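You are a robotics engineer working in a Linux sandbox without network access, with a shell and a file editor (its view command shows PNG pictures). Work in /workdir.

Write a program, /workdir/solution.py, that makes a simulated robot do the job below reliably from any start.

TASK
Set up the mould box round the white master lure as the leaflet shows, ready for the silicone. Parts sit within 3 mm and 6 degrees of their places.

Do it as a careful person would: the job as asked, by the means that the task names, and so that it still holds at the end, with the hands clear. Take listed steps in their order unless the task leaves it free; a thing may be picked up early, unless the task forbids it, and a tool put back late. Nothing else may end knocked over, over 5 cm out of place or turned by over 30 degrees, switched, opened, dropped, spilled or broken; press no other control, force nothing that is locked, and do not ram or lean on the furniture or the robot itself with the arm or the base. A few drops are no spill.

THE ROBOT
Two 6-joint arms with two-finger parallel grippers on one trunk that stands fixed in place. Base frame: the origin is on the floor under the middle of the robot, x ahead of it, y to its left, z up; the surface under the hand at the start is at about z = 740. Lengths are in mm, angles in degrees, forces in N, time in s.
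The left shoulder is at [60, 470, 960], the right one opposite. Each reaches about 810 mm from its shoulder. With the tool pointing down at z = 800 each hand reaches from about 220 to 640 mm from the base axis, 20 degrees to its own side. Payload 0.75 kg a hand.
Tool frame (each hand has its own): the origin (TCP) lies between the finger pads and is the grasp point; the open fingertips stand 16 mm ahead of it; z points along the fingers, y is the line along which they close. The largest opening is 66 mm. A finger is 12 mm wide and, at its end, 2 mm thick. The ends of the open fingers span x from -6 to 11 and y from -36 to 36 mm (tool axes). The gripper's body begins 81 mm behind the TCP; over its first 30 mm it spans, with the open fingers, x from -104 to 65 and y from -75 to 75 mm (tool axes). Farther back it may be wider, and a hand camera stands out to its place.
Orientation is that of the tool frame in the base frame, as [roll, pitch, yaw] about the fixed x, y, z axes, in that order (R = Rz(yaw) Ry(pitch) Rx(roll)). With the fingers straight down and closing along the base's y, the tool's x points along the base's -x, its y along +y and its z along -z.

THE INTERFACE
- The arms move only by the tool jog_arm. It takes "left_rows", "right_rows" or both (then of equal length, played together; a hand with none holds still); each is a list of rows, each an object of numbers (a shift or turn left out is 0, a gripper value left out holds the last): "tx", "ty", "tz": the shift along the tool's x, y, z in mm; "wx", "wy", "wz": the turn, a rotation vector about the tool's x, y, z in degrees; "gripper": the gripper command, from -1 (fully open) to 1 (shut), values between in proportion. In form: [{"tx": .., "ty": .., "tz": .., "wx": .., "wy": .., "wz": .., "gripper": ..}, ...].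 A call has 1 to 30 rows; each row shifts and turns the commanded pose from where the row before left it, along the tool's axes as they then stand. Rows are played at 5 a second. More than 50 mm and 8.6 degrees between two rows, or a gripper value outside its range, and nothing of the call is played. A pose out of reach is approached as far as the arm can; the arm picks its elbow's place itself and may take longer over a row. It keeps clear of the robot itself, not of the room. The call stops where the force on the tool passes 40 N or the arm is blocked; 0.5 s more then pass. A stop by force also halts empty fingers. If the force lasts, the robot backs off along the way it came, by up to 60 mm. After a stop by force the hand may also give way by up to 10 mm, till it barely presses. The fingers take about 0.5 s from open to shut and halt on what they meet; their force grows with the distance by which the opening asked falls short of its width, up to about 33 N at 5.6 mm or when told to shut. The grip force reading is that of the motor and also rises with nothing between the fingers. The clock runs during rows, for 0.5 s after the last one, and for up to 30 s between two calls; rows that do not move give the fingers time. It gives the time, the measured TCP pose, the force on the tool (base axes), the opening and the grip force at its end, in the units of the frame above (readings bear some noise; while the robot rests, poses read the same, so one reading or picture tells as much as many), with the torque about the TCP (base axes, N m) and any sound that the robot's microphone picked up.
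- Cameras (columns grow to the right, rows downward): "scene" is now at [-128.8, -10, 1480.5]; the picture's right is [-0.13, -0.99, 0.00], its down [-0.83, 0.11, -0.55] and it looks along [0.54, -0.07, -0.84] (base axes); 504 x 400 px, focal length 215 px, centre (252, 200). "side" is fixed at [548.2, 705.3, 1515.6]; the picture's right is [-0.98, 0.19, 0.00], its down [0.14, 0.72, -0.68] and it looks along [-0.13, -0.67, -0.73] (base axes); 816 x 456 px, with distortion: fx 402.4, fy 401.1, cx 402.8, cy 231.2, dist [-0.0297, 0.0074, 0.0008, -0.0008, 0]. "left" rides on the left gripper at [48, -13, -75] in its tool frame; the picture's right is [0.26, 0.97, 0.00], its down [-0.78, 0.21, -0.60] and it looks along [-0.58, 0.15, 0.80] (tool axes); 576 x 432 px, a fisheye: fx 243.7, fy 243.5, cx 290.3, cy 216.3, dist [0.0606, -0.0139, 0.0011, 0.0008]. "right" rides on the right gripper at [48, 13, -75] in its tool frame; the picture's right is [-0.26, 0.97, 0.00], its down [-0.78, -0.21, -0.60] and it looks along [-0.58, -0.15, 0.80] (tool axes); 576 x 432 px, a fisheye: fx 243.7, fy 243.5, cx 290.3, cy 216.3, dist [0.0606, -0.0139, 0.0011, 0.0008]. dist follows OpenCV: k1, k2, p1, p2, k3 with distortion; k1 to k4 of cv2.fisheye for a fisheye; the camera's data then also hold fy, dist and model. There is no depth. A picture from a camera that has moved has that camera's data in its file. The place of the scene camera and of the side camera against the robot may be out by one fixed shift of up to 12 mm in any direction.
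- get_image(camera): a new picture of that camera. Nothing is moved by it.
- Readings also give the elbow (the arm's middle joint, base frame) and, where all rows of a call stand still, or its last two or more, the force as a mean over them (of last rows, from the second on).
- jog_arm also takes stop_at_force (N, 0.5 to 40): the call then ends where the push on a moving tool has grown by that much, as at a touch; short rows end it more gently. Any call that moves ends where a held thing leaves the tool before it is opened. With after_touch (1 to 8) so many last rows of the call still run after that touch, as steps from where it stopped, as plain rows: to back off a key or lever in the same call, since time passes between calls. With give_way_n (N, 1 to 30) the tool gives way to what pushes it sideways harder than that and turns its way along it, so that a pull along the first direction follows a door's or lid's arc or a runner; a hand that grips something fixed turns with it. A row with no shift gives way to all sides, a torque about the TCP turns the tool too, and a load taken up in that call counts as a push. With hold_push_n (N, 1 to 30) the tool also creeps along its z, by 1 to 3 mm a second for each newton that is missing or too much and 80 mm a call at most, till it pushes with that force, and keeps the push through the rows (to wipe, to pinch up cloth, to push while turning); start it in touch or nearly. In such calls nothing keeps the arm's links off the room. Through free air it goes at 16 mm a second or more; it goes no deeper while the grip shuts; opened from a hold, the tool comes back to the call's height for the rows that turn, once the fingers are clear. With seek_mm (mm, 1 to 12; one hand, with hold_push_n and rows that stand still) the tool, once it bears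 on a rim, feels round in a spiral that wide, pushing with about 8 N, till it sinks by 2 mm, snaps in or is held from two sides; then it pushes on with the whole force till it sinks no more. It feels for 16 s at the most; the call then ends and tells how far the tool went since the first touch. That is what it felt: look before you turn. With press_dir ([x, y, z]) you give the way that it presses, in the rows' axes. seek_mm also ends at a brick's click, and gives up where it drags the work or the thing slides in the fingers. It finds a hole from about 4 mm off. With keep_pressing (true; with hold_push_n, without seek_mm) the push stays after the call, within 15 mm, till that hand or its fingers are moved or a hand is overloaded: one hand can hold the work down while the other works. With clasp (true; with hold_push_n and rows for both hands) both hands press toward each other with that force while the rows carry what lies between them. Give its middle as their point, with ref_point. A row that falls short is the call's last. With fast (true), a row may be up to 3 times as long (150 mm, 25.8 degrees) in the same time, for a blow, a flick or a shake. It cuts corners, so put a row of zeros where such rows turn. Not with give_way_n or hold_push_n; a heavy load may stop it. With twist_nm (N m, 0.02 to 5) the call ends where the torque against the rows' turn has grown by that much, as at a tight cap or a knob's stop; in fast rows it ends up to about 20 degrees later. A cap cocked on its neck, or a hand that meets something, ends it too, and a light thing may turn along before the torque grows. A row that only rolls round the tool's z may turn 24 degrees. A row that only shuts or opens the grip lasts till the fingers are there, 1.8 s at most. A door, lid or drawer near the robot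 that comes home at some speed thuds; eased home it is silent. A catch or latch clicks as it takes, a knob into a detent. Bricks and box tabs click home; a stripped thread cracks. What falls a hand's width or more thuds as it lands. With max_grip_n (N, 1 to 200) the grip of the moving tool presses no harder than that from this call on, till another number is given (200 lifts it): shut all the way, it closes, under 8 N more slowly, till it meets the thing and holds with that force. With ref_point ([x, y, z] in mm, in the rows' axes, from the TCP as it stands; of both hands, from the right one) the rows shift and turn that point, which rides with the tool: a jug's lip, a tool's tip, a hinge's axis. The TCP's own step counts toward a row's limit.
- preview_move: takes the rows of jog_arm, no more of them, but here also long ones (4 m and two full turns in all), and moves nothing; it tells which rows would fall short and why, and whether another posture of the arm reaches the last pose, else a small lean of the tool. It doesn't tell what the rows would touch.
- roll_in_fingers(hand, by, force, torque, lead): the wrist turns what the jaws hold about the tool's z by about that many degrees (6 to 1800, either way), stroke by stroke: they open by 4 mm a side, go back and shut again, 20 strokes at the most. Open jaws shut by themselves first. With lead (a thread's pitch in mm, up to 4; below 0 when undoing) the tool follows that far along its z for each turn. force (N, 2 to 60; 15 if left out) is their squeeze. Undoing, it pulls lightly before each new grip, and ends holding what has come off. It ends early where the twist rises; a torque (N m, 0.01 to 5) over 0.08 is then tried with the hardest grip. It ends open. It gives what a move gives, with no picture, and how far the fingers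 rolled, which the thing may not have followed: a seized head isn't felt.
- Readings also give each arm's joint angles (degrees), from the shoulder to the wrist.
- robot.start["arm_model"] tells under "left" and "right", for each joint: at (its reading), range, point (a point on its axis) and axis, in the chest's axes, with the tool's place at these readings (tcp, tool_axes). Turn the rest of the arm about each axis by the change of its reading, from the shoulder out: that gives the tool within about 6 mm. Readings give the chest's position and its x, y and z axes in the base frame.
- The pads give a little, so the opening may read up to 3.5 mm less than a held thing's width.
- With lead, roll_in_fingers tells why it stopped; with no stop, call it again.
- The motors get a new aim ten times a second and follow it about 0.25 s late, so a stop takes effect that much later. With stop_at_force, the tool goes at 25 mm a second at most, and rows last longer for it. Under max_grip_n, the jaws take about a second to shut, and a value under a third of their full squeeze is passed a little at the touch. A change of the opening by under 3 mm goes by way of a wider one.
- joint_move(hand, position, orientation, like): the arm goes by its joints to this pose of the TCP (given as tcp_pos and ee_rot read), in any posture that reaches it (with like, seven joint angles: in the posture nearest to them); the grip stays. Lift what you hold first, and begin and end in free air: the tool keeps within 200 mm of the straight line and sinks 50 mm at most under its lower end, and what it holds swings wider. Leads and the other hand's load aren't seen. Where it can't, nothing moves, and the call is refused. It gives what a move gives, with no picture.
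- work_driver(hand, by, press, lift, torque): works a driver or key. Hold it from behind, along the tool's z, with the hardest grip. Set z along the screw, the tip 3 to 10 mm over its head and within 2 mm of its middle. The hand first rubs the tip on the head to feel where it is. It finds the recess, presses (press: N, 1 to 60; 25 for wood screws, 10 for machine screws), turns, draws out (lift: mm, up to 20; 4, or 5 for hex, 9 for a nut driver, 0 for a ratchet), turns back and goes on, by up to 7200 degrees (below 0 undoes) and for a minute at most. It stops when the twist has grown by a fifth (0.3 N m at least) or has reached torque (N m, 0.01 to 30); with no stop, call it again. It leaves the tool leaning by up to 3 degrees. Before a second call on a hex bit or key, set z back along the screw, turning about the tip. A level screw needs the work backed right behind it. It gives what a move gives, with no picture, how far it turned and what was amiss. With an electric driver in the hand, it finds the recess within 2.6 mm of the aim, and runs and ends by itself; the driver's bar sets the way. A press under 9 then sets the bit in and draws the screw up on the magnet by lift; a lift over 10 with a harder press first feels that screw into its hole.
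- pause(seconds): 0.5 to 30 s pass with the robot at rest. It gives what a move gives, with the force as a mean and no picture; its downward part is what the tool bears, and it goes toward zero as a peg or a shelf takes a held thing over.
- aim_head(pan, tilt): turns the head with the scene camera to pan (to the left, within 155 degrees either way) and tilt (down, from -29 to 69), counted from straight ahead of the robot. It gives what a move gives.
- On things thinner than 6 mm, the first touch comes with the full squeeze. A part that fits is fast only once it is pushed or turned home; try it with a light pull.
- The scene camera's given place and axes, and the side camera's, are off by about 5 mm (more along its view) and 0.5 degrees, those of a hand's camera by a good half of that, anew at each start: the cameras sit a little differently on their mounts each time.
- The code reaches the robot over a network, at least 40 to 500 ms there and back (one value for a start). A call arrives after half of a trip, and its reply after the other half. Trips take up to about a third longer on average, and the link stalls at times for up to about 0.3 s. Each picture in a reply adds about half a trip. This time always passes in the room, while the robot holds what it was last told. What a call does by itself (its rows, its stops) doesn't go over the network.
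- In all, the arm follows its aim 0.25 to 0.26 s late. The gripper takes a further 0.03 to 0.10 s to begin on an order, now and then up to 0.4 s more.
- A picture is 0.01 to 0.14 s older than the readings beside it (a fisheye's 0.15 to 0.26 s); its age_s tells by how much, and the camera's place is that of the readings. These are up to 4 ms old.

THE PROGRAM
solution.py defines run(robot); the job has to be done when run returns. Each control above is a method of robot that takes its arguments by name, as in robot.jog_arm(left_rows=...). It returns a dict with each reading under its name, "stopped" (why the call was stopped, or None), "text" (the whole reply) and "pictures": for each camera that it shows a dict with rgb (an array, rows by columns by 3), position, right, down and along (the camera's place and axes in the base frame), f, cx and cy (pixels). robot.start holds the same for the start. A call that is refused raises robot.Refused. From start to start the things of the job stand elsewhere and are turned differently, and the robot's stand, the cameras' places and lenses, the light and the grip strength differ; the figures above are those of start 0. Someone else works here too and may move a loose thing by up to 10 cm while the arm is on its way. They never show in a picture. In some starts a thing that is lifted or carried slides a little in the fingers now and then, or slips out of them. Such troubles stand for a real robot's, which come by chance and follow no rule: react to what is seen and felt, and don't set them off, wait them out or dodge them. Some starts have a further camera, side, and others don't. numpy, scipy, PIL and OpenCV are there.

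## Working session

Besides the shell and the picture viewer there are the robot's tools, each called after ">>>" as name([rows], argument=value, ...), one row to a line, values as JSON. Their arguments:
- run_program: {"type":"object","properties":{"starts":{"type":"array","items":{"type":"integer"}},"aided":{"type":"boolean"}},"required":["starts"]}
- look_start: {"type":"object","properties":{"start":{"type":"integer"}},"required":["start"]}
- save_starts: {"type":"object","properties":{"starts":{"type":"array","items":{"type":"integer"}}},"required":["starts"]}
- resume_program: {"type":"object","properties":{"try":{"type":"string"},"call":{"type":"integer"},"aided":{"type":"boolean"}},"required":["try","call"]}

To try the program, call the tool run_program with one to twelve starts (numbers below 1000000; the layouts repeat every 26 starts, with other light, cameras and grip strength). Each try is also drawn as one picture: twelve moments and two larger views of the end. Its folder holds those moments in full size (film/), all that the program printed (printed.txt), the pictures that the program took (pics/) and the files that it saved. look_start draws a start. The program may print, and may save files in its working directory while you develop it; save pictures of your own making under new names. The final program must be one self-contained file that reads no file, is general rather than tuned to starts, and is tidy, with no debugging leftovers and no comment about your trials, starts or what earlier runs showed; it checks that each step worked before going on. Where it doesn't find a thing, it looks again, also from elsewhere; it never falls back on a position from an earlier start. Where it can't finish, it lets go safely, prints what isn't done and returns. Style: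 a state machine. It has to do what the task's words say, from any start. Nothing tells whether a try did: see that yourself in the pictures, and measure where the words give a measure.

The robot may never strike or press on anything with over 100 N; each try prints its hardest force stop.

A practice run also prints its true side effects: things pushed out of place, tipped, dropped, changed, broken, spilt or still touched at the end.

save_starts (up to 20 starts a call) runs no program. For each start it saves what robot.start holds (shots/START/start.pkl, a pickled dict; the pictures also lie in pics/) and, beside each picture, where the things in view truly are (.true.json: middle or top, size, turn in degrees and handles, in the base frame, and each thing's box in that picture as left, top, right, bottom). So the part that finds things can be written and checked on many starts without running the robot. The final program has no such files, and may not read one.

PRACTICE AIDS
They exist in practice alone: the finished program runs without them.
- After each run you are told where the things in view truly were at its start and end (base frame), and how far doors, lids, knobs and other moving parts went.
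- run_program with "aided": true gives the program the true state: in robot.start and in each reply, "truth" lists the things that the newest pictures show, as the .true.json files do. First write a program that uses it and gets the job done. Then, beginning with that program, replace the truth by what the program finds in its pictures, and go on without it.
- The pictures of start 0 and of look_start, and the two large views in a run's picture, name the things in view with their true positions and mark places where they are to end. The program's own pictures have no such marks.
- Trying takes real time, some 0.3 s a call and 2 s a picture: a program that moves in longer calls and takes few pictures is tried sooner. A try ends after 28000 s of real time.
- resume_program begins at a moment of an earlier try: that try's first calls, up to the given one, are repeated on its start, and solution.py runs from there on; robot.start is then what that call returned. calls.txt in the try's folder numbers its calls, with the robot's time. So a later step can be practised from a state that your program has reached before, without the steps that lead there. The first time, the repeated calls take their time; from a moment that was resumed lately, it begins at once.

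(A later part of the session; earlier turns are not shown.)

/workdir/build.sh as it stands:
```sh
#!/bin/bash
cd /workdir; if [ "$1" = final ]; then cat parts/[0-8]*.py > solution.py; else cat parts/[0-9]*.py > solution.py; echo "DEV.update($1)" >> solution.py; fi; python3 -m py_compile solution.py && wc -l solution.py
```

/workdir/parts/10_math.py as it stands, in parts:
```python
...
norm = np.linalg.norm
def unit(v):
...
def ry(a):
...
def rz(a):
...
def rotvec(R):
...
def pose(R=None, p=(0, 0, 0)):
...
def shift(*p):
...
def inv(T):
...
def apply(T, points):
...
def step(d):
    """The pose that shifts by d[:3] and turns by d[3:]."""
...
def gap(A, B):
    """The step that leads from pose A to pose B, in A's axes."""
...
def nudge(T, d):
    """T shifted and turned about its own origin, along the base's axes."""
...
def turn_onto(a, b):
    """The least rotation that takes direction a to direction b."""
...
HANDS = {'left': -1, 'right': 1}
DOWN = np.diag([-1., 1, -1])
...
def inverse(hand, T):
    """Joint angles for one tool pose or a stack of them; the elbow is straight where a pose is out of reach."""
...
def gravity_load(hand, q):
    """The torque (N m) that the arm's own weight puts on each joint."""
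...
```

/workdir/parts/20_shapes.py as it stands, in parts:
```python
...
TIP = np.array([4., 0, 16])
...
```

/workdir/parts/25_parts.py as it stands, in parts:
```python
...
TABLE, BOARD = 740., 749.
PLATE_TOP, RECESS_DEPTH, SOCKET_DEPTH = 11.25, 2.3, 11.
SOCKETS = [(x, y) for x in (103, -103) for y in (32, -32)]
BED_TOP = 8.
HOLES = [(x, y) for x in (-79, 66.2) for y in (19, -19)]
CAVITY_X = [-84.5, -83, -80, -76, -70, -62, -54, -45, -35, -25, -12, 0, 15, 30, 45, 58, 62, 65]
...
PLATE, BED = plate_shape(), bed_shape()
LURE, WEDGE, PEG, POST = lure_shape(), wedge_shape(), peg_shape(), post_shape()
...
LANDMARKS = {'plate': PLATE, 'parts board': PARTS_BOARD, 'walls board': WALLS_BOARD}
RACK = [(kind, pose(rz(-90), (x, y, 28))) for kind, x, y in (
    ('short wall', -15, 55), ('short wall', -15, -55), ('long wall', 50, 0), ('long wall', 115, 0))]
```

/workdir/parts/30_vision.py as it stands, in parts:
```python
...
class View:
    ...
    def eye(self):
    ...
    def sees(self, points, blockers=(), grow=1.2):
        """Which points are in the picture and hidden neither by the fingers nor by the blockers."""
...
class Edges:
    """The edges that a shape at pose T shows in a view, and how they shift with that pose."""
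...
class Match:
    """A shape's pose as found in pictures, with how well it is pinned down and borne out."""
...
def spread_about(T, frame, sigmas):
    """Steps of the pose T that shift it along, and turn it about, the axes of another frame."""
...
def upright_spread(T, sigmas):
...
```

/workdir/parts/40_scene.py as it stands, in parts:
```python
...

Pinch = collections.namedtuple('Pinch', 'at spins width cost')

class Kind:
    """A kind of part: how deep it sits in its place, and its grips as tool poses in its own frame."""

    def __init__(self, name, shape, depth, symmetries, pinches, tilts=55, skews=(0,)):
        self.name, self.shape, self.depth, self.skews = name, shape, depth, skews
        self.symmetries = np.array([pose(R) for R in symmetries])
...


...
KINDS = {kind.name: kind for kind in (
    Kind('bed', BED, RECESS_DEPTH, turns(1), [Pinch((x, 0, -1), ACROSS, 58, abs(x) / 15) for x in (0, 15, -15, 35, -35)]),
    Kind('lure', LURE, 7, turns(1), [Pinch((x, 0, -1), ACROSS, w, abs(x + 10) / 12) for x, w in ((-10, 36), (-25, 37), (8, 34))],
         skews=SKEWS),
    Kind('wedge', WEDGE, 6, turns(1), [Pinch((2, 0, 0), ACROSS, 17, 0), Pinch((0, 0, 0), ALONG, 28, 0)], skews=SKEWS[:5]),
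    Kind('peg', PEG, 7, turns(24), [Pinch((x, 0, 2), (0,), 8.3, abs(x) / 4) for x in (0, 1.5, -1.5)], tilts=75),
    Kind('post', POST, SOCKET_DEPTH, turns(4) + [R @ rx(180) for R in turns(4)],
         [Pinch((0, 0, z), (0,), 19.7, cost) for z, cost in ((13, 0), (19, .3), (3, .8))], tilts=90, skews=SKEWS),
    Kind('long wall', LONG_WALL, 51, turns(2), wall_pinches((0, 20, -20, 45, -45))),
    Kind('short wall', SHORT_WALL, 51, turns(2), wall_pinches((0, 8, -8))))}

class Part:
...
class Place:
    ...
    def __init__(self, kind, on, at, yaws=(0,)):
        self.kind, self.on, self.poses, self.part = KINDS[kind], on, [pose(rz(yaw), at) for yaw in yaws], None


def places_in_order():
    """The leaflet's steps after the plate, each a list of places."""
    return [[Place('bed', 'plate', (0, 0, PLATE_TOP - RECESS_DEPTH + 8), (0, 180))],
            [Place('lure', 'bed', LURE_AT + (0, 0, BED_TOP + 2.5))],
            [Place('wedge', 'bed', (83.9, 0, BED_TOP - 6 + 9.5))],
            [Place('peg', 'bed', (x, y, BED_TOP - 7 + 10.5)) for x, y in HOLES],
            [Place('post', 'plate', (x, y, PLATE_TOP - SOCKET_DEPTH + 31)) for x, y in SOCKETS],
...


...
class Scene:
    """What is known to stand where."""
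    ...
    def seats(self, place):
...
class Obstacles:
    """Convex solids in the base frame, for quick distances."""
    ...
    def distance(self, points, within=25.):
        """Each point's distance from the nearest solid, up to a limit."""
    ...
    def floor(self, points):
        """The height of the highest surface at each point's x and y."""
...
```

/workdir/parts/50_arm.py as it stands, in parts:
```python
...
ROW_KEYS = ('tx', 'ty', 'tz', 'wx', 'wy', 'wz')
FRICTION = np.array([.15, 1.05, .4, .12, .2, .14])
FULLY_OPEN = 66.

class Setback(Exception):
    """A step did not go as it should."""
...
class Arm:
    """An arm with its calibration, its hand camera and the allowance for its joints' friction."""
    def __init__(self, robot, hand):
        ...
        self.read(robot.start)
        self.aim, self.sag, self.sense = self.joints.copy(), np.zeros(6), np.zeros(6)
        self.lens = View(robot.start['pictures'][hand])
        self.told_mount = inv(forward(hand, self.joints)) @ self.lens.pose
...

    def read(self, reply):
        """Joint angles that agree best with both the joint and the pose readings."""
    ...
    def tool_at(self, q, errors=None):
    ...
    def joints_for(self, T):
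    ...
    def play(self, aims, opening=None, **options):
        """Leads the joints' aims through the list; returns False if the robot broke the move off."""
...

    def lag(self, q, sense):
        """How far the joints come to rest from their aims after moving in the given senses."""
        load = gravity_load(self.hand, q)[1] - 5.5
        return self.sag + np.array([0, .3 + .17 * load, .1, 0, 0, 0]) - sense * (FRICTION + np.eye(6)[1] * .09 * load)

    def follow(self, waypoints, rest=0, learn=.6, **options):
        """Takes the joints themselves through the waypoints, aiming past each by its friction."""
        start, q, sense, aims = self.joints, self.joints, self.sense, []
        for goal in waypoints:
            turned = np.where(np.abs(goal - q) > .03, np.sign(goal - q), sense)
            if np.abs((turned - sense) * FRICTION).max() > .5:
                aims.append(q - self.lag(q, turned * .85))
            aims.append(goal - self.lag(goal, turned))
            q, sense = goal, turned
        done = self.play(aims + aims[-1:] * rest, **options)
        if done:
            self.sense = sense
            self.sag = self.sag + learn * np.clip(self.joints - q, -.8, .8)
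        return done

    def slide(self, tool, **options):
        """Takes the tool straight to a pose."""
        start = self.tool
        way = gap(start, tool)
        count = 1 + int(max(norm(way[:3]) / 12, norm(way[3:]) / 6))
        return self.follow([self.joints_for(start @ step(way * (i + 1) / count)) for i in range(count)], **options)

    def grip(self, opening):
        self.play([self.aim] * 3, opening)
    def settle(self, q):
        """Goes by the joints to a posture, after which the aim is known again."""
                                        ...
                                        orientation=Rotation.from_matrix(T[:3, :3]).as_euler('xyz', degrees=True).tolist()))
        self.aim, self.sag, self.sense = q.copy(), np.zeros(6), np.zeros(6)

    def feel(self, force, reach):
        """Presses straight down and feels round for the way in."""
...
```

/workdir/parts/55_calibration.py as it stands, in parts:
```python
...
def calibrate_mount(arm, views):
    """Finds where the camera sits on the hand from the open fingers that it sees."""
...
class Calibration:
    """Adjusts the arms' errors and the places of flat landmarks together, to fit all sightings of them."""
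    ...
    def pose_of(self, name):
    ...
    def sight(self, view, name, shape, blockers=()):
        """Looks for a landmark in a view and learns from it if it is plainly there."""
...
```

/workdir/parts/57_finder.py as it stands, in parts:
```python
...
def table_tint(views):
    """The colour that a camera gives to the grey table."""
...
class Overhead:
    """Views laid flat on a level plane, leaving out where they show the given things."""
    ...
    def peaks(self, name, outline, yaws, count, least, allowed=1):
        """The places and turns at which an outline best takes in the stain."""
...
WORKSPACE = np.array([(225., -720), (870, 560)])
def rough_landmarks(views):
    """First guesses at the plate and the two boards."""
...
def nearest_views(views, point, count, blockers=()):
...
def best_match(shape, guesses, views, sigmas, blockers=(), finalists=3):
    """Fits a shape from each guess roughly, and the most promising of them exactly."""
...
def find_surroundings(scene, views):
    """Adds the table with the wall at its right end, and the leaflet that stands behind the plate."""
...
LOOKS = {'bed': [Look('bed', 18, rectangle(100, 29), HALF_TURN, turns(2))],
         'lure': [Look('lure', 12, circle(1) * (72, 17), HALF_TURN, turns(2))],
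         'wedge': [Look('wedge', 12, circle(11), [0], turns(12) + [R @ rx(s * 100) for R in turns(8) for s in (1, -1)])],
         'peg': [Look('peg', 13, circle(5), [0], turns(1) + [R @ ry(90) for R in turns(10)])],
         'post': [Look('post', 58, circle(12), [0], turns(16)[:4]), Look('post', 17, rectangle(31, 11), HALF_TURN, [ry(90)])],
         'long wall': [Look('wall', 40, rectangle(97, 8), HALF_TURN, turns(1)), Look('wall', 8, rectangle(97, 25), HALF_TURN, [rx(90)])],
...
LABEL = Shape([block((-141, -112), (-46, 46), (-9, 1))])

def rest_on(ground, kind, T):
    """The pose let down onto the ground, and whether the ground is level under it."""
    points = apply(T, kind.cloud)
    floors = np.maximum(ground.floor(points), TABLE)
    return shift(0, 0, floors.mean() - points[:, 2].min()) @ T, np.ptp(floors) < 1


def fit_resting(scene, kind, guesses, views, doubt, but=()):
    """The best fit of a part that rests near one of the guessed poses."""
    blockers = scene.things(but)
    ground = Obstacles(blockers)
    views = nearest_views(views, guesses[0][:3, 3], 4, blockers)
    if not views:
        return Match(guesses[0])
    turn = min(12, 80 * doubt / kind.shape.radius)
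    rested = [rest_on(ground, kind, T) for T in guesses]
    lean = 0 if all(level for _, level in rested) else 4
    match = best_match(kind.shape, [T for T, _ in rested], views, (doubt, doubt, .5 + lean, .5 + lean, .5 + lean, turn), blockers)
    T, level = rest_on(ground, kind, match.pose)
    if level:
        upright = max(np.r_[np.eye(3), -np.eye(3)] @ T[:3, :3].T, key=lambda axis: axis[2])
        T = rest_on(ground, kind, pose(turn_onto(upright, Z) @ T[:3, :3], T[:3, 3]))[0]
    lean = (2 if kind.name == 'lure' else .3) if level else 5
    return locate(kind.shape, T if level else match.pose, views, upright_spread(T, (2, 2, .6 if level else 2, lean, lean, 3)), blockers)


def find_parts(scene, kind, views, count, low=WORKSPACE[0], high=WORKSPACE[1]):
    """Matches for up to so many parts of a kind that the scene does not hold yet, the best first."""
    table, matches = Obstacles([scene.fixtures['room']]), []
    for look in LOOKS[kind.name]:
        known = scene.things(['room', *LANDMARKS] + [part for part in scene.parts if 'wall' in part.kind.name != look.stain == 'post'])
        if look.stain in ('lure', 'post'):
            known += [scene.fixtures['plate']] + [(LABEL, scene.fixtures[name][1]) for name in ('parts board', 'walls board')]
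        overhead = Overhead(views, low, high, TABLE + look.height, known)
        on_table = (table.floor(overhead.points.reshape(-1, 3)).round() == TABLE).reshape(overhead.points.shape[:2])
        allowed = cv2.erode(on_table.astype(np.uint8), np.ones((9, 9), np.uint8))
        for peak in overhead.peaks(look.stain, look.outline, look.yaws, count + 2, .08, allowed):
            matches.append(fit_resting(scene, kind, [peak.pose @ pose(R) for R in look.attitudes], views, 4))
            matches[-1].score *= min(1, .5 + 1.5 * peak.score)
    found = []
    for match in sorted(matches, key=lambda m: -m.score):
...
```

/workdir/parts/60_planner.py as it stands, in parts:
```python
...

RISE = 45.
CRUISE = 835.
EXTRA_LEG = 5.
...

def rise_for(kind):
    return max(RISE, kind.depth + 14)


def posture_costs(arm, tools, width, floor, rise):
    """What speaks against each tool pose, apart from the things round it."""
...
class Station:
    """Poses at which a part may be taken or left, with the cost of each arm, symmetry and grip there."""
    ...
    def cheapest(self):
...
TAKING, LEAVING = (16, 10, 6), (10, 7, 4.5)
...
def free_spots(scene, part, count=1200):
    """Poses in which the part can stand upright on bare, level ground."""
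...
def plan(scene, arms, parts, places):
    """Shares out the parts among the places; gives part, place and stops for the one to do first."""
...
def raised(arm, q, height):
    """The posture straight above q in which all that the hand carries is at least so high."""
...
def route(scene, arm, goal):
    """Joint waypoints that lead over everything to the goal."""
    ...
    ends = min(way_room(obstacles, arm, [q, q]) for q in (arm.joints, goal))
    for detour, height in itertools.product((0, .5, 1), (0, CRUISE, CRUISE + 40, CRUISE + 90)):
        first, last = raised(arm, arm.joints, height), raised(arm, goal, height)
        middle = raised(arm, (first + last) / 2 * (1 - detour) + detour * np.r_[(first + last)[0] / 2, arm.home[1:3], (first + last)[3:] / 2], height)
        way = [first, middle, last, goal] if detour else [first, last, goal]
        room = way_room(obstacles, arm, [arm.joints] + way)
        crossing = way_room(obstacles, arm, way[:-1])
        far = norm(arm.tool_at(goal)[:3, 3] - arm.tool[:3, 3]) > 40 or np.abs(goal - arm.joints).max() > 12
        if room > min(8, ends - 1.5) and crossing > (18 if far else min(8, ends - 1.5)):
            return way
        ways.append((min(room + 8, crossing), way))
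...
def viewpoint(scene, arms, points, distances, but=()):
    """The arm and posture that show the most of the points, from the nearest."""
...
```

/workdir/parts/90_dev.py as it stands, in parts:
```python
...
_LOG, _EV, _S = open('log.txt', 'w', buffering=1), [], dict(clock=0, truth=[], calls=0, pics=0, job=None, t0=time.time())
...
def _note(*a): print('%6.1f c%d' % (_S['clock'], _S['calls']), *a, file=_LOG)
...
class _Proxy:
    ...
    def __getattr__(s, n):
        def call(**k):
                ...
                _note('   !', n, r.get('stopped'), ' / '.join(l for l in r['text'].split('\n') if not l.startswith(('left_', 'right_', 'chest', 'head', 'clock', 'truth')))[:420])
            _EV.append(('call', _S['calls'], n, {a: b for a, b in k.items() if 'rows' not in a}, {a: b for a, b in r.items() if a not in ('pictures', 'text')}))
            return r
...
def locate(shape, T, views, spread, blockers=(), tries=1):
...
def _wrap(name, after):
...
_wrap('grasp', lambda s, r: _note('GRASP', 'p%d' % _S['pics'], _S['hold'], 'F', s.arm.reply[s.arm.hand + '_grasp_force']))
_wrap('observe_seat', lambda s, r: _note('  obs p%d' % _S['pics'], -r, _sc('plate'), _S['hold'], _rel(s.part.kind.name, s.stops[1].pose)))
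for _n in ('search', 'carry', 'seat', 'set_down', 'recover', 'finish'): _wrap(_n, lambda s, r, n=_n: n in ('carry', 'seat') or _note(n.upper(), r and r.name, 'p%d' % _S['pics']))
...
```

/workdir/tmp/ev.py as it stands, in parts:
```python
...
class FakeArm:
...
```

View /workdir/tmp/a.png

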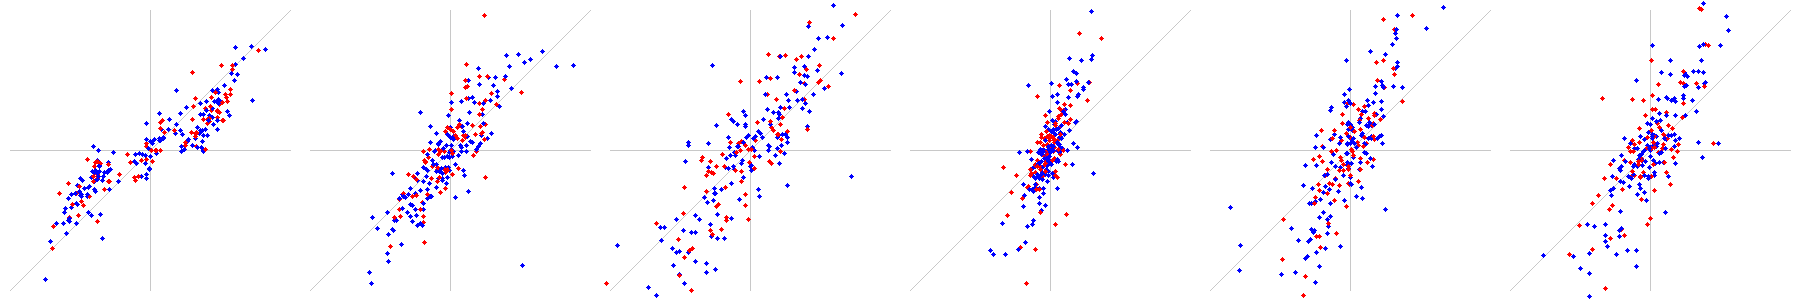

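```bash
cd /workdir
python3 - <<'EOF'
import re
p='parts/50_arm.py'; s=open(p).read()
s=s.replace("FRICTION = np.array([.15, 1.05, .4, .12, .2, .14])\n","""SAG, SAG_PER_LOAD = np.array([0, .1, .27, 0, 0, 0]), np.array([0, .18, 0, 0, 0, 0])
FRICTION, FRICTION_PER_LOAD = np.array([.17, .3, .33, .18, .14, .15]), np.array([0, .13, 0, 0, 0, 0])
BACK_OFF = np.array([.25, .45, .5, .4, .4, .4])
""")
s=s.replace("""                self.aim, self.sag, self.sense = self.joints.copy(), np.zeros(6), np.zeros(6)
                return False""","""                self.aim, self.sense = self.joints.copy(), np.zeros(6)
                return False""")
a=s.index("    def lag(self"); b=s.index("    def slide(self")
s=s[:a]+'''    def lag(self, q, sense):
        """How far the joints come to rest from their aims after moving in the given senses."""
        load = gravity_load(self.hand, q)[1]
        return self.sag + SAG + SAG_PER_LOAD * load - sense * (FRICTION + FRICTION_PER_LOAD * load)

    def follow(self, waypoints, rest=1, free=True, **options):
        """Takes the joints themselves through the waypoints, aiming past each by its friction."""
        q, sense, aims = self.joints, self.sense, []
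        moving = np.abs(np.array(waypoints) - q).max(0) > .07
        for goal in waypoints:
            turned = np.where(np.abs(goal - q) > .02, np.sign(goal - q), sense) * moving
            if np.abs(self.lag(q, turned) - self.lag(q, sense)).max() > .5:
                aims.append(q - self.lag(q, turned * .85))
            aims.append(goal - self.lag(goal, turned))
            q, sense = goal, turned
        done = self.play(aims + aims[-1:] * rest, **options)
        if done:
            self.sense, miss = sense, np.clip(self.joints - q, -.8, .8)
            self.sag = self.sag + (free and sense[1] > 0) * moving * miss * (.25 + .6 * miss ** 2 / (miss ** 2 + .12))
        return done

    def poise(self, tool, **options):
        """Comes to rest at a pose with each joint last turning as it will on the way down from there."""
        goal = self.joints_for(tool)
        back = goal - np.where(self.joints_for(shift(0, 0, -5) @ tool) - goal < -.02, -1, 1) * BACK_OFF
        return self.follow([back, back, goal], **options)

'''+s[b:]
s=s.replace("self.aim, self.sag, self.sense = q.copy(), np.zeros(6), np.zeros(6)","self.aim, self.sense = q.copy(), np.zeros(6)")
s=s[:s.index("    def feel(self")].rstrip()+"\n\n\n"
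open(p,'w').write(s)

p='parts/40_scene.py'; s=open(p).read()
s=s.replace('''"""A kind of part: how deep it sits in its place, and its grips as tool poses in its own frame."""''','''"""A kind of part: the heights over its seat at which it passes a rim, and its grips as tool poses in its own frame."""''')
s=s.replace("def __init__(self, name, shape, depth, symmetries","def __init__(self, name, shape, rims, symmetries")
s=s.replace("self.name, self.shape, self.depth, self.skews = name, shape, depth, skews","self.name, self.shape, self.rims, self.skews = name, shape, rims, skews\n        self.rise = max(RISE, rims[0] + 14)")
s=s.replace("Kind('bed', BED, RECESS_DEPTH,","Kind('bed', BED, [RECESS_DEPTH],").replace("Kind('lure', LURE, 7,","Kind('lure', LURE, [7],")
s=s.replace("Kind('wedge', WEDGE, 6,","Kind('wedge', WEDGE, [POCKET_DEPTH],").replace("Kind('peg', PEG, 7,","Kind('peg', PEG, [HOLE_DEPTH],")
s=s.replace("Kind('post', POST, SOCKET_DEPTH,","Kind('post', POST, [SOCKET_DEPTH + BED_RISE, SOCKET_DEPTH],")
s=s.replace("LONG_WALL, 51,","LONG_WALL, [62 - SOCKET_DEPTH, BED_RISE],").replace("SHORT_WALL, 51,","SHORT_WALL, [62 - SOCKET_DEPTH, BED_RISE],")
s=s.replace("(0, 0, BED_TOP + 2.5))","(0, 0, BED_TOP + 2))").replace("BED_TOP - 6 + 9.5","BED_TOP - POCKET_DEPTH + 9.5").replace("BED_TOP - 7 + 10.5","BED_TOP - HOLE_DEPTH + 10.5")
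s=s.replace("Pinch = collections","RISE = 45.\nPinch = collections")
open(p,'w').write(s)
p='parts/25_parts.py'; s=open(p).read()
s=s.replace("BED_TOP = 8.\n","BED_TOP, HOLE_DEPTH, POCKET_DEPTH = 8., 8.5, 6.\nBED_RISE = 2 * BED_TOP - RECESS_DEPTH\n")
open(p,'w').write(s)
p='parts/60_planner.py'; s=open(p).read()
s=s.replace("RISE = 45.\n","").replace('''def rise_for(kind):
    return max(RISE, kind.depth + 14)


''','').replace("rise_for(kind)","kind.rise")
s=s.replace("""    for detour, height in itertools.product((0, .5, 1), (0, CRUISE, CRUISE + 40, CRUISE + 90)):
""","""    far = norm(arm.tool_at(goal)[:3, 3] - arm.tool[:3, 3]) > 40 or np.abs(goal - arm.joints).max() > 12
    for detour, height in itertools.product((0, .5, 1), (0, CRUISE, CRUISE + 40, CRUISE + 90)[int(far):]):
""").replace("""        far = norm(arm.tool_at(goal)[:3, 3] - arm.tool[:3, 3]) > 40 or np.abs(goal - arm.joints).max() > 12
        if room""","        if room").replace("way = [first, middle, last, goal] if detour else [first, last, goal]","way = [first, *[middle] * (detour > 0), last, last, goal]")
open(p,'w').write(s)

p='parts/57_finder.py'; s=open(p).read()
a=s.index("def rest_on("); 
s=s[:a]+'''def rest_on(ground, kind, T):
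    """The pose let down onto the ground, and whether the ground is level under it."""
    points = apply(T, kind.cloud)
    floors = np.maximum(ground.floor(points), TABLE)
    return shift(0, 0, floors.mean() - points[:, 2].min()) @ T, np.ptp(floors) < 1


def fit_resting(scene, kind, guesses, views, doubt, but=()):
    """The best fit of a part that rests near one of the guessed poses."""
    blockers = scene.things(but)
    ground = Obstacles(blockers)
    rested = [rest_on(ground, kind, T) for T in guesses]
    views = nearest_views(views, rested[0][0][:3, 3] + 3 * Z, 4, blockers)
    if not views:
        return Match(guesses[0])
    turn = min(12, 80 * doubt / kind.shape.radius)
    lean = 0 if all(level for _, level in rested) else 4
    match = best_match(kind.shape, [T for T, _ in rested], views, (doubt, doubt, .5 + lean, .5 + lean, .5 + lean, turn), blockers)
    T, level = rest_on(ground, kind, match.pose)
    if level:
        upright = max(np.r_[np.eye(3), -np.eye(3)] @ T[:3, :3].T, key=lambda axis: axis[2])
        T = rest_on(ground, kind, pose(turn_onto(upright, Z) @ T[:3, :3], T[:3, 3]))[0]
    lean = (2 if kind.name == 'lure' else .3) if level else 5
    return locate(kind.shape, T if level else match.pose, views, upright_spread(T, (2, 2, .6 if level else 2, lean, lean, 3)), blockers)


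def refit(scene, part, views, doubt):
    """A closer fit of a part that is already known; a lying peg is tried both ways round."""
    kind, blockers = part.kind, scene.things([part])
    guesses = [part.pose] + [nudge(part.pose, np.r_[0, 0, 0, 0, 0, 180])] * (kind.name == 'peg' and abs(part.pose[2, 2]) < .5)
    lean = 2 if kind.name == 'lure' else .5
    sigmas = (doubt, doubt, .8, lean, lean, min(8, 60 * doubt / kind.shape.radius))
    return max((locate(kind.shape, T, views, upright_spread(T, sigmas), blockers, 3) for T in guesses), key=lambda m: m.score)


def candidates(scene, kind, look, views, count, on_plate):
    """Where the pictures have a part's colour and outline, on the table or else on the plate."""
    if on_plate:
        corners = apply(scene.fixtures['plate'][1], PLATE.corners)[:, :2]
        known = [(part.kind.shape, part.pose) for part in scene.parts if LOOKS[part.kind.name][0].stain == look.stain]
        overhead = Overhead(views, corners.min(0) - 60, corners.max(0) + 60, TABLE + 2 * PLATE_TOP + 6 + look.height, known)
        return overhead.peaks(look.stain, look.outline, look.yaws, count, .08)
    known = scene.things(['room', *LANDMARKS] + [part for part in scene.parts if 'wall' in part.kind.name != look.stain == 'post'])
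    if look.stain in ('lure', 'post'):
        known += [scene.fixtures['plate']] + [(LABEL, scene.fixtures[name][1]) for name in ('parts board', 'walls board')]
    overhead = Overhead(views, *WORKSPACE, TABLE + look.height, known)
    floors = Obstacles([scene.fixtures['room']]).floor(overhead.points.reshape(-1, 3))
    on_table = (floors.round() == TABLE).reshape(overhead.points.shape[:2]).astype(np.uint8)
    return overhead.peaks(look.stain, look.outline, look.yaws, count, .08, cv2.erode(on_table, np.ones((9, 9), np.uint8)))


def find_parts(scene, kind, views, count, on_plate=(False,)):
    """Matches for up to so many parts of a kind that the scene does not hold yet, the best first."""
    matches = []
    for look, where in itertools.product(LOOKS[kind.name], on_plate):
        for peak in candidates(scene, kind, look, views, count + 2, where):
            matches.append(fit_resting(scene, kind, [peak.pose @ pose(R) for R in look.attitudes], views, 4))
            matches[-1].score *= min(1, .5 + 1.5 * peak.score)
    found, known = [], [(kind.shape, part.pose) for part in scene.parts if part.kind is kind]
    for match in sorted(matches, key=lambda m: -m.score):
        taken = known + [(kind.shape, other.pose) for other in found]
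        if match.score > .42 and not (taken and Obstacles(taken).distance(apply(match.pose, kind.cloud * .6)).min() < 0):
            found.append(match)
    return found[:count]


'''
open(p,'w').write(s)
EOF
cat > parts/70_job.py <<'EOF'
# ---------------------------------------------------------------- the job

State = enum.Enum('State', 'SURVEY CHOOSE SEARCH APPROACH GRASP CARRY SEAT SET_DOWN CHECK RECOVER FINISH DONE')
FIRST_LOOKS = ((300, 470, 960, 0, -5), (500, 460, 940, 0, 5), (540, 300, 950, 0, 15), (470, 150, 940, 10, 10),
               (330, 170, 950, 10, -5), (390, 320, 940, 0, -5))
COUNTS = collections.Counter(place.kind.name for places in places_in_order() for place in places)
MOST_STATES, MOST_SETBACKS, MOST_TAPS = 600, 20, 14


def misfit(kind, T, seat):
    """The shift, and the turn about its middle, that bring a part to the nearest form of its seat."""
    if kind.name == 'peg':
        return np.r_[seat[:3, 3] - T[:3, 3], rotvec(turn_onto(T[:3, 2], seat[:3, 2]))]
    turn = min((rotvec((seat @ S)[:3, :3] @ T[:3, :3].T) for S in kind.symmetries), key=norm)
    return np.r_[seat[:3, 3] - T[:3, 3], turn]


def sideways(kind, T, off):
    """How far a step moves the underside of a part sideways, at the most."""
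    foot = kind.cloud @ T[:3, :3].T
    foot = foot[foot[:, 2] < foot[:, 2].min() + 5]
    return norm((off[:3] + np.cross(np.radians(off[3:]), foot))[:, :2], axis=1).max()


def coverage(scene, views, points):
    """How well each point has been seen: 1 for each clear view from near by."""
    things = scene.things()
    return sum((view.sees(points, things) * np.minimum(300 / norm(points - view.eye, axis=1), 1) ** 4 for view in views), np.zeros(len(points)))


class Job:
    def __init__(self, robot):
        self.robot, self.scene = robot, Scene()
        self.arms = [Arm(robot, hand) for hand in HANDS]
        self.arm, self.part, self.place, self.stops = self.arms[0], None, None, []
        self.drift, self.setbacks, self.wanted, self.lost = np.eye(4), 0, None, {}

    def run(self):
        state = State.SURVEY
        for count in itertools.count():
            try:
                state = getattr(self, state.name.lower())()
            except (Setback, self.robot.Refused) as trouble:
                print(f'{state.name}: {trouble}')
                self.setbacks += 1
                state = State.DONE if state is State.FINISH else State.RECOVER
            if state is State.DONE:
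                return
            if count > MOST_STATES or self.setbacks > MOST_SETBACKS:
                state = State.FINISH

    # ---- moving and looking

    def travel(self, arm, tool, opening=None):
        for other in self.arms:
            if other is not arm:
                self.park(other)
        if not arm.follow(route(self.scene, arm, arm.joints_for(tool)), opening=opening):
            raise Setback('the arm was stopped on its way')

    def park(self, arm):
        if np.abs(arm.joints - arm.home).max() > 5:
            arm.follow(route(self.scene, arm, arm.home), rest=0)

    def slide(self, tool, **options):
        if not self.arm.slide(tool, **options):
            raise Setback('the hand was stopped')

    def look_at(self, points, distances, arms=None, but=()):
        found = viewpoint(self.scene, arms or self.arms, points, distances, but)
        if not found:
            raise Setback('there is no place to look from')
        self.travel(*found, FULLY_OPEN)
        return found[0].look()

    def table_points(self):
        """Points a little above whatever is on the table."""
        points = apply(self.scene.fixtures['room'][1], list(itertools.product(range(15, 500, 35), range(80, 1170, 35), [22])))
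        around = Obstacles(self.scene.things())
        plate = self.scene.fixtures['plate']
        points[:, 2] += (Obstacles([plate]).floor(points) > 0) * 32
        return points[around.distance(points) > 8]

    def sight_all(self, views):
        def share(pair):
            view, name = pair
            T = self.calibration.pose_of(name)
            seen = Edges(view.arm.place_view(view), LANDMARKS[name], T, most=2000).count / len(LANDMARKS[name].creases)
            return seen / norm(view.eye - T[:3, 3]) * (2 if name == 'plate' else 1) * (seen > .2)

        pairs = sorted(filter(share, itertools.product(views, LANDMARKS)), key=share, reverse=True)
        for _ in range(2):
            walls = [(KINDS[kind].shape, self.calibration.pose_of('walls board') @ T) for kind, T in RACK]
            pairs = [(view, name) for view, name in pairs if not self.calibration.sight(view, name, LANDMARKS[name], walls)]
        self.scene.fixtures.update({name: (shape, self.calibration.pose_of(name)) for name, shape in LANDMARKS.items()})

    def around(self, but):
        """The things near the plate, where the working arm sees them."""
        return [(shape, self.drift @ T) for shape, T in self.scene.things(['room', *but])]

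    def anchor(self, view):
        """Finds the plate in a view; the drift then leads from the scene to where this arm sees it."""
        plate, arm = self.scene.fixtures['plate'][1], view.arm
        blockers = self.around(['plate', arm.part]) + ([(arm.part.kind.shape, view.tool @ arm.hold)] if arm.part else [])
        for scale, tries in ((1, 1), (3, 3)):
            T = self.drift @ plate
            match = locate(PLATE, T, [view], upright_spread(T, scale * np.array([2.5, 2.5, 1.5, .5, .5, .7])), blockers, tries)
            if match.score > .55 and match.count > 50:
                self.drift = match.pose @ inv(plate)
                return True
        return False

    def holding(self):
        return self.arm.part and self.arm.opening > max(self.stops[0].width - 8, 1.5)

    def check_hold(self, view):
        """Measures how the part lies in the fingers."""
        arm = self.arm
        if not self.holding():
            raise Setback('the part is no longer in the fingers')
        T, blockers = view.tool @ arm.hold, self.around([arm.part])
        firm, slid = (locate(arm.part.kind.shape, T, [view], spread_about(T, view.tool @ shift(TIP), sigmas), blockers, 2)
                      for sigmas in ((.6, .3, .6, .4, .7, .6), (4, .5, 5, 2, 10, 4)))
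        match = slid if slid.score - firm.score > max(.08, 5 / (firm.count + 1)) else firm
        if match.score > .3:
            arm.hold = inv(view.tool) @ match.pose

    def forget(self, part):
        self.lost[part.kind] = part.pose[:3, 3]
        self.scene.parts.remove(part)

    # ---- seating

    def observe_seat(self):
        view = self.arm.look()
        self.check_hold(view)
        return self.anchor(view)

    def offset(self, T):
        """The step that would bring the held part to the pose."""
        return misfit(self.part.kind, self.arm.tool @ self.arm.hold, T)

    def tool_for(self, T, height):
        """The tool pose that holds the part so high over the pose."""
        return nudge(self.arm.tool @ self.arm.hold, self.offset(shift(0, 0, height) @ T)) @ inv(self.arm.hold)

    def hover(self, T, height):
        for _ in range(3):
            if not self.arm.poise(self.tool_for(T, height)):
                raise Setback('the hand was stopped')
            off = self.offset(shift(0, 0, height) @ T)
            if sideways(self.part.kind, T, off) < .9 and abs(off[2]) < 2:
                break

    def sink(self, T, start):
        """Lowers the part lightly toward the pose, rim by rim; returns the height at which it is held up."""
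        kind = self.part.kind
        levels = sorted([rim - 4 for rim in kind.rims] + [36, 18] * ('wall' in kind.name) + [-2], reverse=True)
        for level in (level for level in levels if level < start):
            clear = self.place.outward(self.drift @ self.scene.fixtures['plate'][1]) * 1.2 * ('wall' in kind.name and 0 < level < 20)
            self.slide(self.tool_for(shift(clear) @ T, level), free=False)
            height = -self.offset(T)[2]
            if height > level + 2.3 or level < -1:
                break
        return height

    def let_go(self):
        arm = self.arm
        arm.grip(self.stops[1].opening)
        arm.part = None
        self.slide(shift(0, 0, RISE) @ arm.tool)

    # ---- the states

    def survey(self):
        views = []
        for arm in self.arms:
            arm.settle(arm.home)
        for arm in self.arms:
            own, side = [], HANDS[arm.hand]
            for x, y, z, yaw, lean in FIRST_LOOKS:
                arm.follow([inverse(arm.hand, pose(rz(side * yaw) @ ry(-lean) @ DOWN, (x, -side * y, z)))])
                own.append(arm.look())
            arm.follow([arm.home], rest=0)
            calibrate_mount(arm, own)
            arm.tint = table_tint([arm.place_view(view) for view in own])
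            views += own
        self.calibration = Calibration(self.arms, rough_landmarks(views))
        self.sight_all(views)
        find_surroundings(self.scene, [view.arm.place_view(view) for view in views])
        self.scene.parts = [Part(kind, self.scene.fixtures['walls board'][1] @ T) for kind, T in RACK]
        for arm in self.arms:
            for _ in range(2):
                views.append(self.look_at(apply(self.scene.fixtures['plate'][1], PLATE.creases[::8, :3]), (200, 280), [arm], ['plate']))
                self.sight_all(views[-1:])
        points = self.table_points()
        for _ in range(6):
            unseen = points[coverage(self.scene, views, points) < .8]
            if len(unseen) < 6:
                break
            views.append(self.look_at(unseen, (220, 280)))
            self.sight_all(views[-1:])
        views = [view.arm.place_view(view) for view in views]
        self.scene.parts = [Part(kind, self.scene.fixtures['walls board'][1] @ T) for kind, T in RACK]
        for name in ('bed', 'lure', 'wedge', 'peg', 'post'):
            self.scene.parts += [Part(name, match.pose) for match in find_parts(self.scene, KINDS[name], views, COUNTS[name])]
        return State.CHOOSE

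    def choose(self):
        for places in self.scene.steps:
            places = [place for place in places if not place.part]
            if places:
                break
        else:
            return State.FINISH
        self.wanted = places[0].kind
        parts = [part for part in self.scene.parts if part.kind is self.wanted and not part.place]
        if not parts:
            return State.SEARCH
        found = plan(self.scene, self.arms, parts, places)
        if not found:
            self.forget(parts[0])
            raise Setback(f'no way was found to move the {self.wanted.name}')
        self.part, self.place, self.stops, _ = found
        self.arm, self.drift = self.stops[0].arm, np.eye(4)
        return State.APPROACH

    def search(self):
        kind, views, points = self.wanted, [], self.table_points()
        missing = COUNTS[kind.name] - sum(part.kind is kind for part in self.scene.parts)
        near = norm(points - self.lost.get(kind, np.inf), axis=1) < 140
        for region, looks in [(points[near], 3)] * int(near.any()) + [(points, 4)] * 3:
            for _ in range(looks):
                seen = coverage(self.scene, views, region)
                views.append(self.look_at(region[seen <= max(.5, np.percentile(seen, 25))], (200, 280)))
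            found = find_parts(self.scene, kind, views, missing, (False, True))
            if found:
                self.scene.parts += [Part(kind.name, match.pose) for match in found]
                return State.CHOOSE
        self.setbacks += 6
        raise Setback(f'a {kind.name} was not found')

    def approach(self):
        arm, part, stop = self.arm, self.part, self.stops[0]
        self.travel(arm, shift(0, 0, RISE) @ stop.pose @ stop.grip, stop.opening)
        match = refit(self.scene, part, [arm.look()], 3.5)
        if match.score < .4:
            self.forget(part)
            print(f'The {part.kind.name} is not where it was.')
            return State.SEARCH
        moved = misfit(part.kind, part.pose, match.pose)
        self.stops[0] = stop._replace(pose=nudge(part.pose, moved) @ inv(part.pose) @ stop.pose)
        part.pose = nudge(part.pose, moved)
        return State.GRASP if norm(moved[:3]) < 6 and norm(moved[3:]) < 12 else State.CHOOSE

    def grasp(self):
        arm, part, stop = self.arm, self.part, self.stops[0]
        tool = stop.pose @ stop.grip
        for height in (30, 16, 5, 0):
            self.slide(shift(0, 0, height) @ tool, free=height > 5)
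        view = arm.look()
        match = locate(part.kind.shape, part.pose, [view], upright_spread(part.pose, (1.5, 1.5, .5, .5, .5, 1)), self.scene.things([part]))
        seen = (match.pose if match.score > .4 else part.pose) @ inv(part.pose) @ stop.pose
        arm.grip(0)
        if not max(stop.width - 6, 1.5) < arm.opening < stop.width + 5:
            raise Setback(f'the {part.kind.name} was not gripped')
        off = gap(shift(TIP), inv(arm.tool) @ seen @ stop.grip @ shift(TIP)) * (1, 0, 1, 0, 1, 0)
        arm.part, arm.hold = part, shift(TIP) @ step(off) @ shift(-TIP) @ inv(stop.grip)
        self.slide(shift(0, 0, RISE) @ arm.tool)
        self.check_hold(arm.look())
        return State.CARRY

    def carry(self):
        arm, part = self.arm, self.part
        around, held = Obstacles(self.scene.things([part])), (inv(arm.hold), self.stops[0].width)
        seating = bool(self.place) and len(self.stops) == 2
        poses = self.scene.seats(self.place) if seating else [self.stops[1].pose]
        stop = self.place and Station(part.kind, poses, [arm], around, LEAVING, held).cheapest()
        if not stop:
            seating, stop = False, Station(part.kind, free_spots(self.scene, part), [arm], around, LEAVING, held).cheapest()
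        if not stop:
            raise Setback(f'there is nowhere to put the {part.kind.name}')
        self.stops[1] = stop
        self.travel(arm, shift(0, 0, part.kind.rise if seating else RISE) @ stop.pose @ stop.grip)
        return State.SEAT if seating else State.SET_DOWN

    def seat(self):
        kind, seat = self.part.kind, self.stops[1].pose
        self.observe_seat()
        height = kind.rims[0]
        self.slide(self.tool_for(self.drift @ seat, height + 7))
        self.observe_seat()
        for tap in range(MOST_TAPS):
            target = shift(rz(137 * tap) @ X * .12 * tap * (tap > 2)) @ self.drift @ seat
            self.hover(target, height + 3)
            height = self.sink(target, height)
            if height < kind.rims[-1] / 2 and kind.name != 'bed':
                break
            self.observe_seat()
            off = self.offset(self.drift @ seat)
            if kind.name == 'bed' and -off[2] < 1.7 and sideways(kind, seat, off) < 1:
                break
            height = kind.rims[0] if tap % 4 == 3 else min([rim for rim in kind.rims if rim > height - 3] or kind.rims[:1])
        else:
            self.place = None
            raise Setback(f'the {kind.name} would not go into its place')
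        self.part.pose = seat
        self.let_go()
        return State.CHECK

    def set_down(self):
        arm, spot = self.arm, self.stops[1].pose
        self.check_hold(arm.look())
        for height in (16, 5, -2):
            self.slide(self.tool_for(spot, height), free=height > 5)
        self.part.pose, self.place = shift(-self.offset(spot)[:2], 0) @ spot, None
        self.let_go()
        return State.CHECK

    def check(self):
        part, place, view = self.part, self.place, self.arm.look()
        if not place:
            match = refit(self.scene, part, [view], 3)
            if match.score < .4:
                self.forget(part)
                raise Setback(f'the {part.kind.name} did not stay where it was set down')
            part.pose = match.pose
            return State.CHOOSE
        self.anchor(view)
        view.pose = inv(self.drift) @ view.pose
        match = locate(part.kind.shape, part.pose, [view], upright_spread(part.pose, (1.5, 1.5, 1, 1.5, 1.5, 1.5)), self.scene.things([part]), tries=2)
        off = misfit(part.kind, match.pose, part.pose)
        if match.score < .35:
            self.forget(part)
            raise Setback(f'the {part.kind.name} did not stay in its place')
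        if norm(off[:3]) > 3 or norm(off[3:]) > 6 or part.kind.name == 'bed' and sideways(part.kind, part.pose, off) + abs(off[2]) > 1.6:
            part.pose = match.pose
            raise Setback(f'the {part.kind.name} does not sit right')
        if part.kind.name == 'bed':
            part.pose = nudge(part.pose, -off * (1, 1, 0, 0, 0, 1))
        part.place, place.part = place, part
        return State.CHOOSE

    def recover(self):
        arm = self.arm
        if 'room' not in self.scene.fixtures:
            return State.SURVEY
        if arm.part and not self.holding():
            arm.part.pose = arm.tool @ arm.hold
            self.forget(arm.part)
            arm.part = None
        if not arm.part:
            arm.grip(min(FULLY_OPEN, arm.opening + 8))
        arm.follow([raised(arm, arm.joints, CRUISE)])
        arm.settle(arm.joints)
        return State.CARRY if arm.part else State.CHOOSE

    def finish(self):
        for arm in self.arms:
            self.park(arm)
        for place in self.scene.places:
            if not place.part:
                print(f'Not done: a {place.kind.name} is not in its place.')
        return State.DONE


def run(robot):
    Job(robot).run()
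EOF
python3 - <<'EOF'
p='/workdir/parts/40_scene.py'; s=open(p).read()
s=s.replace("""for yaw in yaws], None

""","""for yaw in yaws], None

    def outward(self, base):
        return unit(base[:3, :2] @ self.poses[0][:2, 3])

""",1)
open(p,'w').write(s)
p='/workdir/parts/90_dev.py'; s=open(p).read()
s=s.replace("""_wrap('observe_seat', lambda s, r: _note('  obs p%d' % _S['pics'], -r, _sc('plate'),""","""_wrap('hover', lambda s, r: _note('    hover', -s.offset(s.drift @ s.stops[1].pose)))
_wrap('sink', lambda s, r: _note('    sink ', -s.offset(s.drift @ s.stops[1].pose), 'F', s.arm.reply[s.arm.hand + '_wrist_force']))
_wrap('observe_seat', lambda s, r: _note('  obs p%d' % _S['pics'], -s.offset(s.drift @ s.stops[1].pose), _sc('plate'),""")
s=s.replace("""{a: b for a, b in r.items() if a not in ('pictures', 'text')}))""","""{a: b for a, b in r.items() if a not in ('pictures', 'text', 'truth')}))""")
open(p,'w').write(s)
EOF
./build.sh "limit=620,skip=('lure','wedge','peg')"
```

```text
1818 solution.py
```

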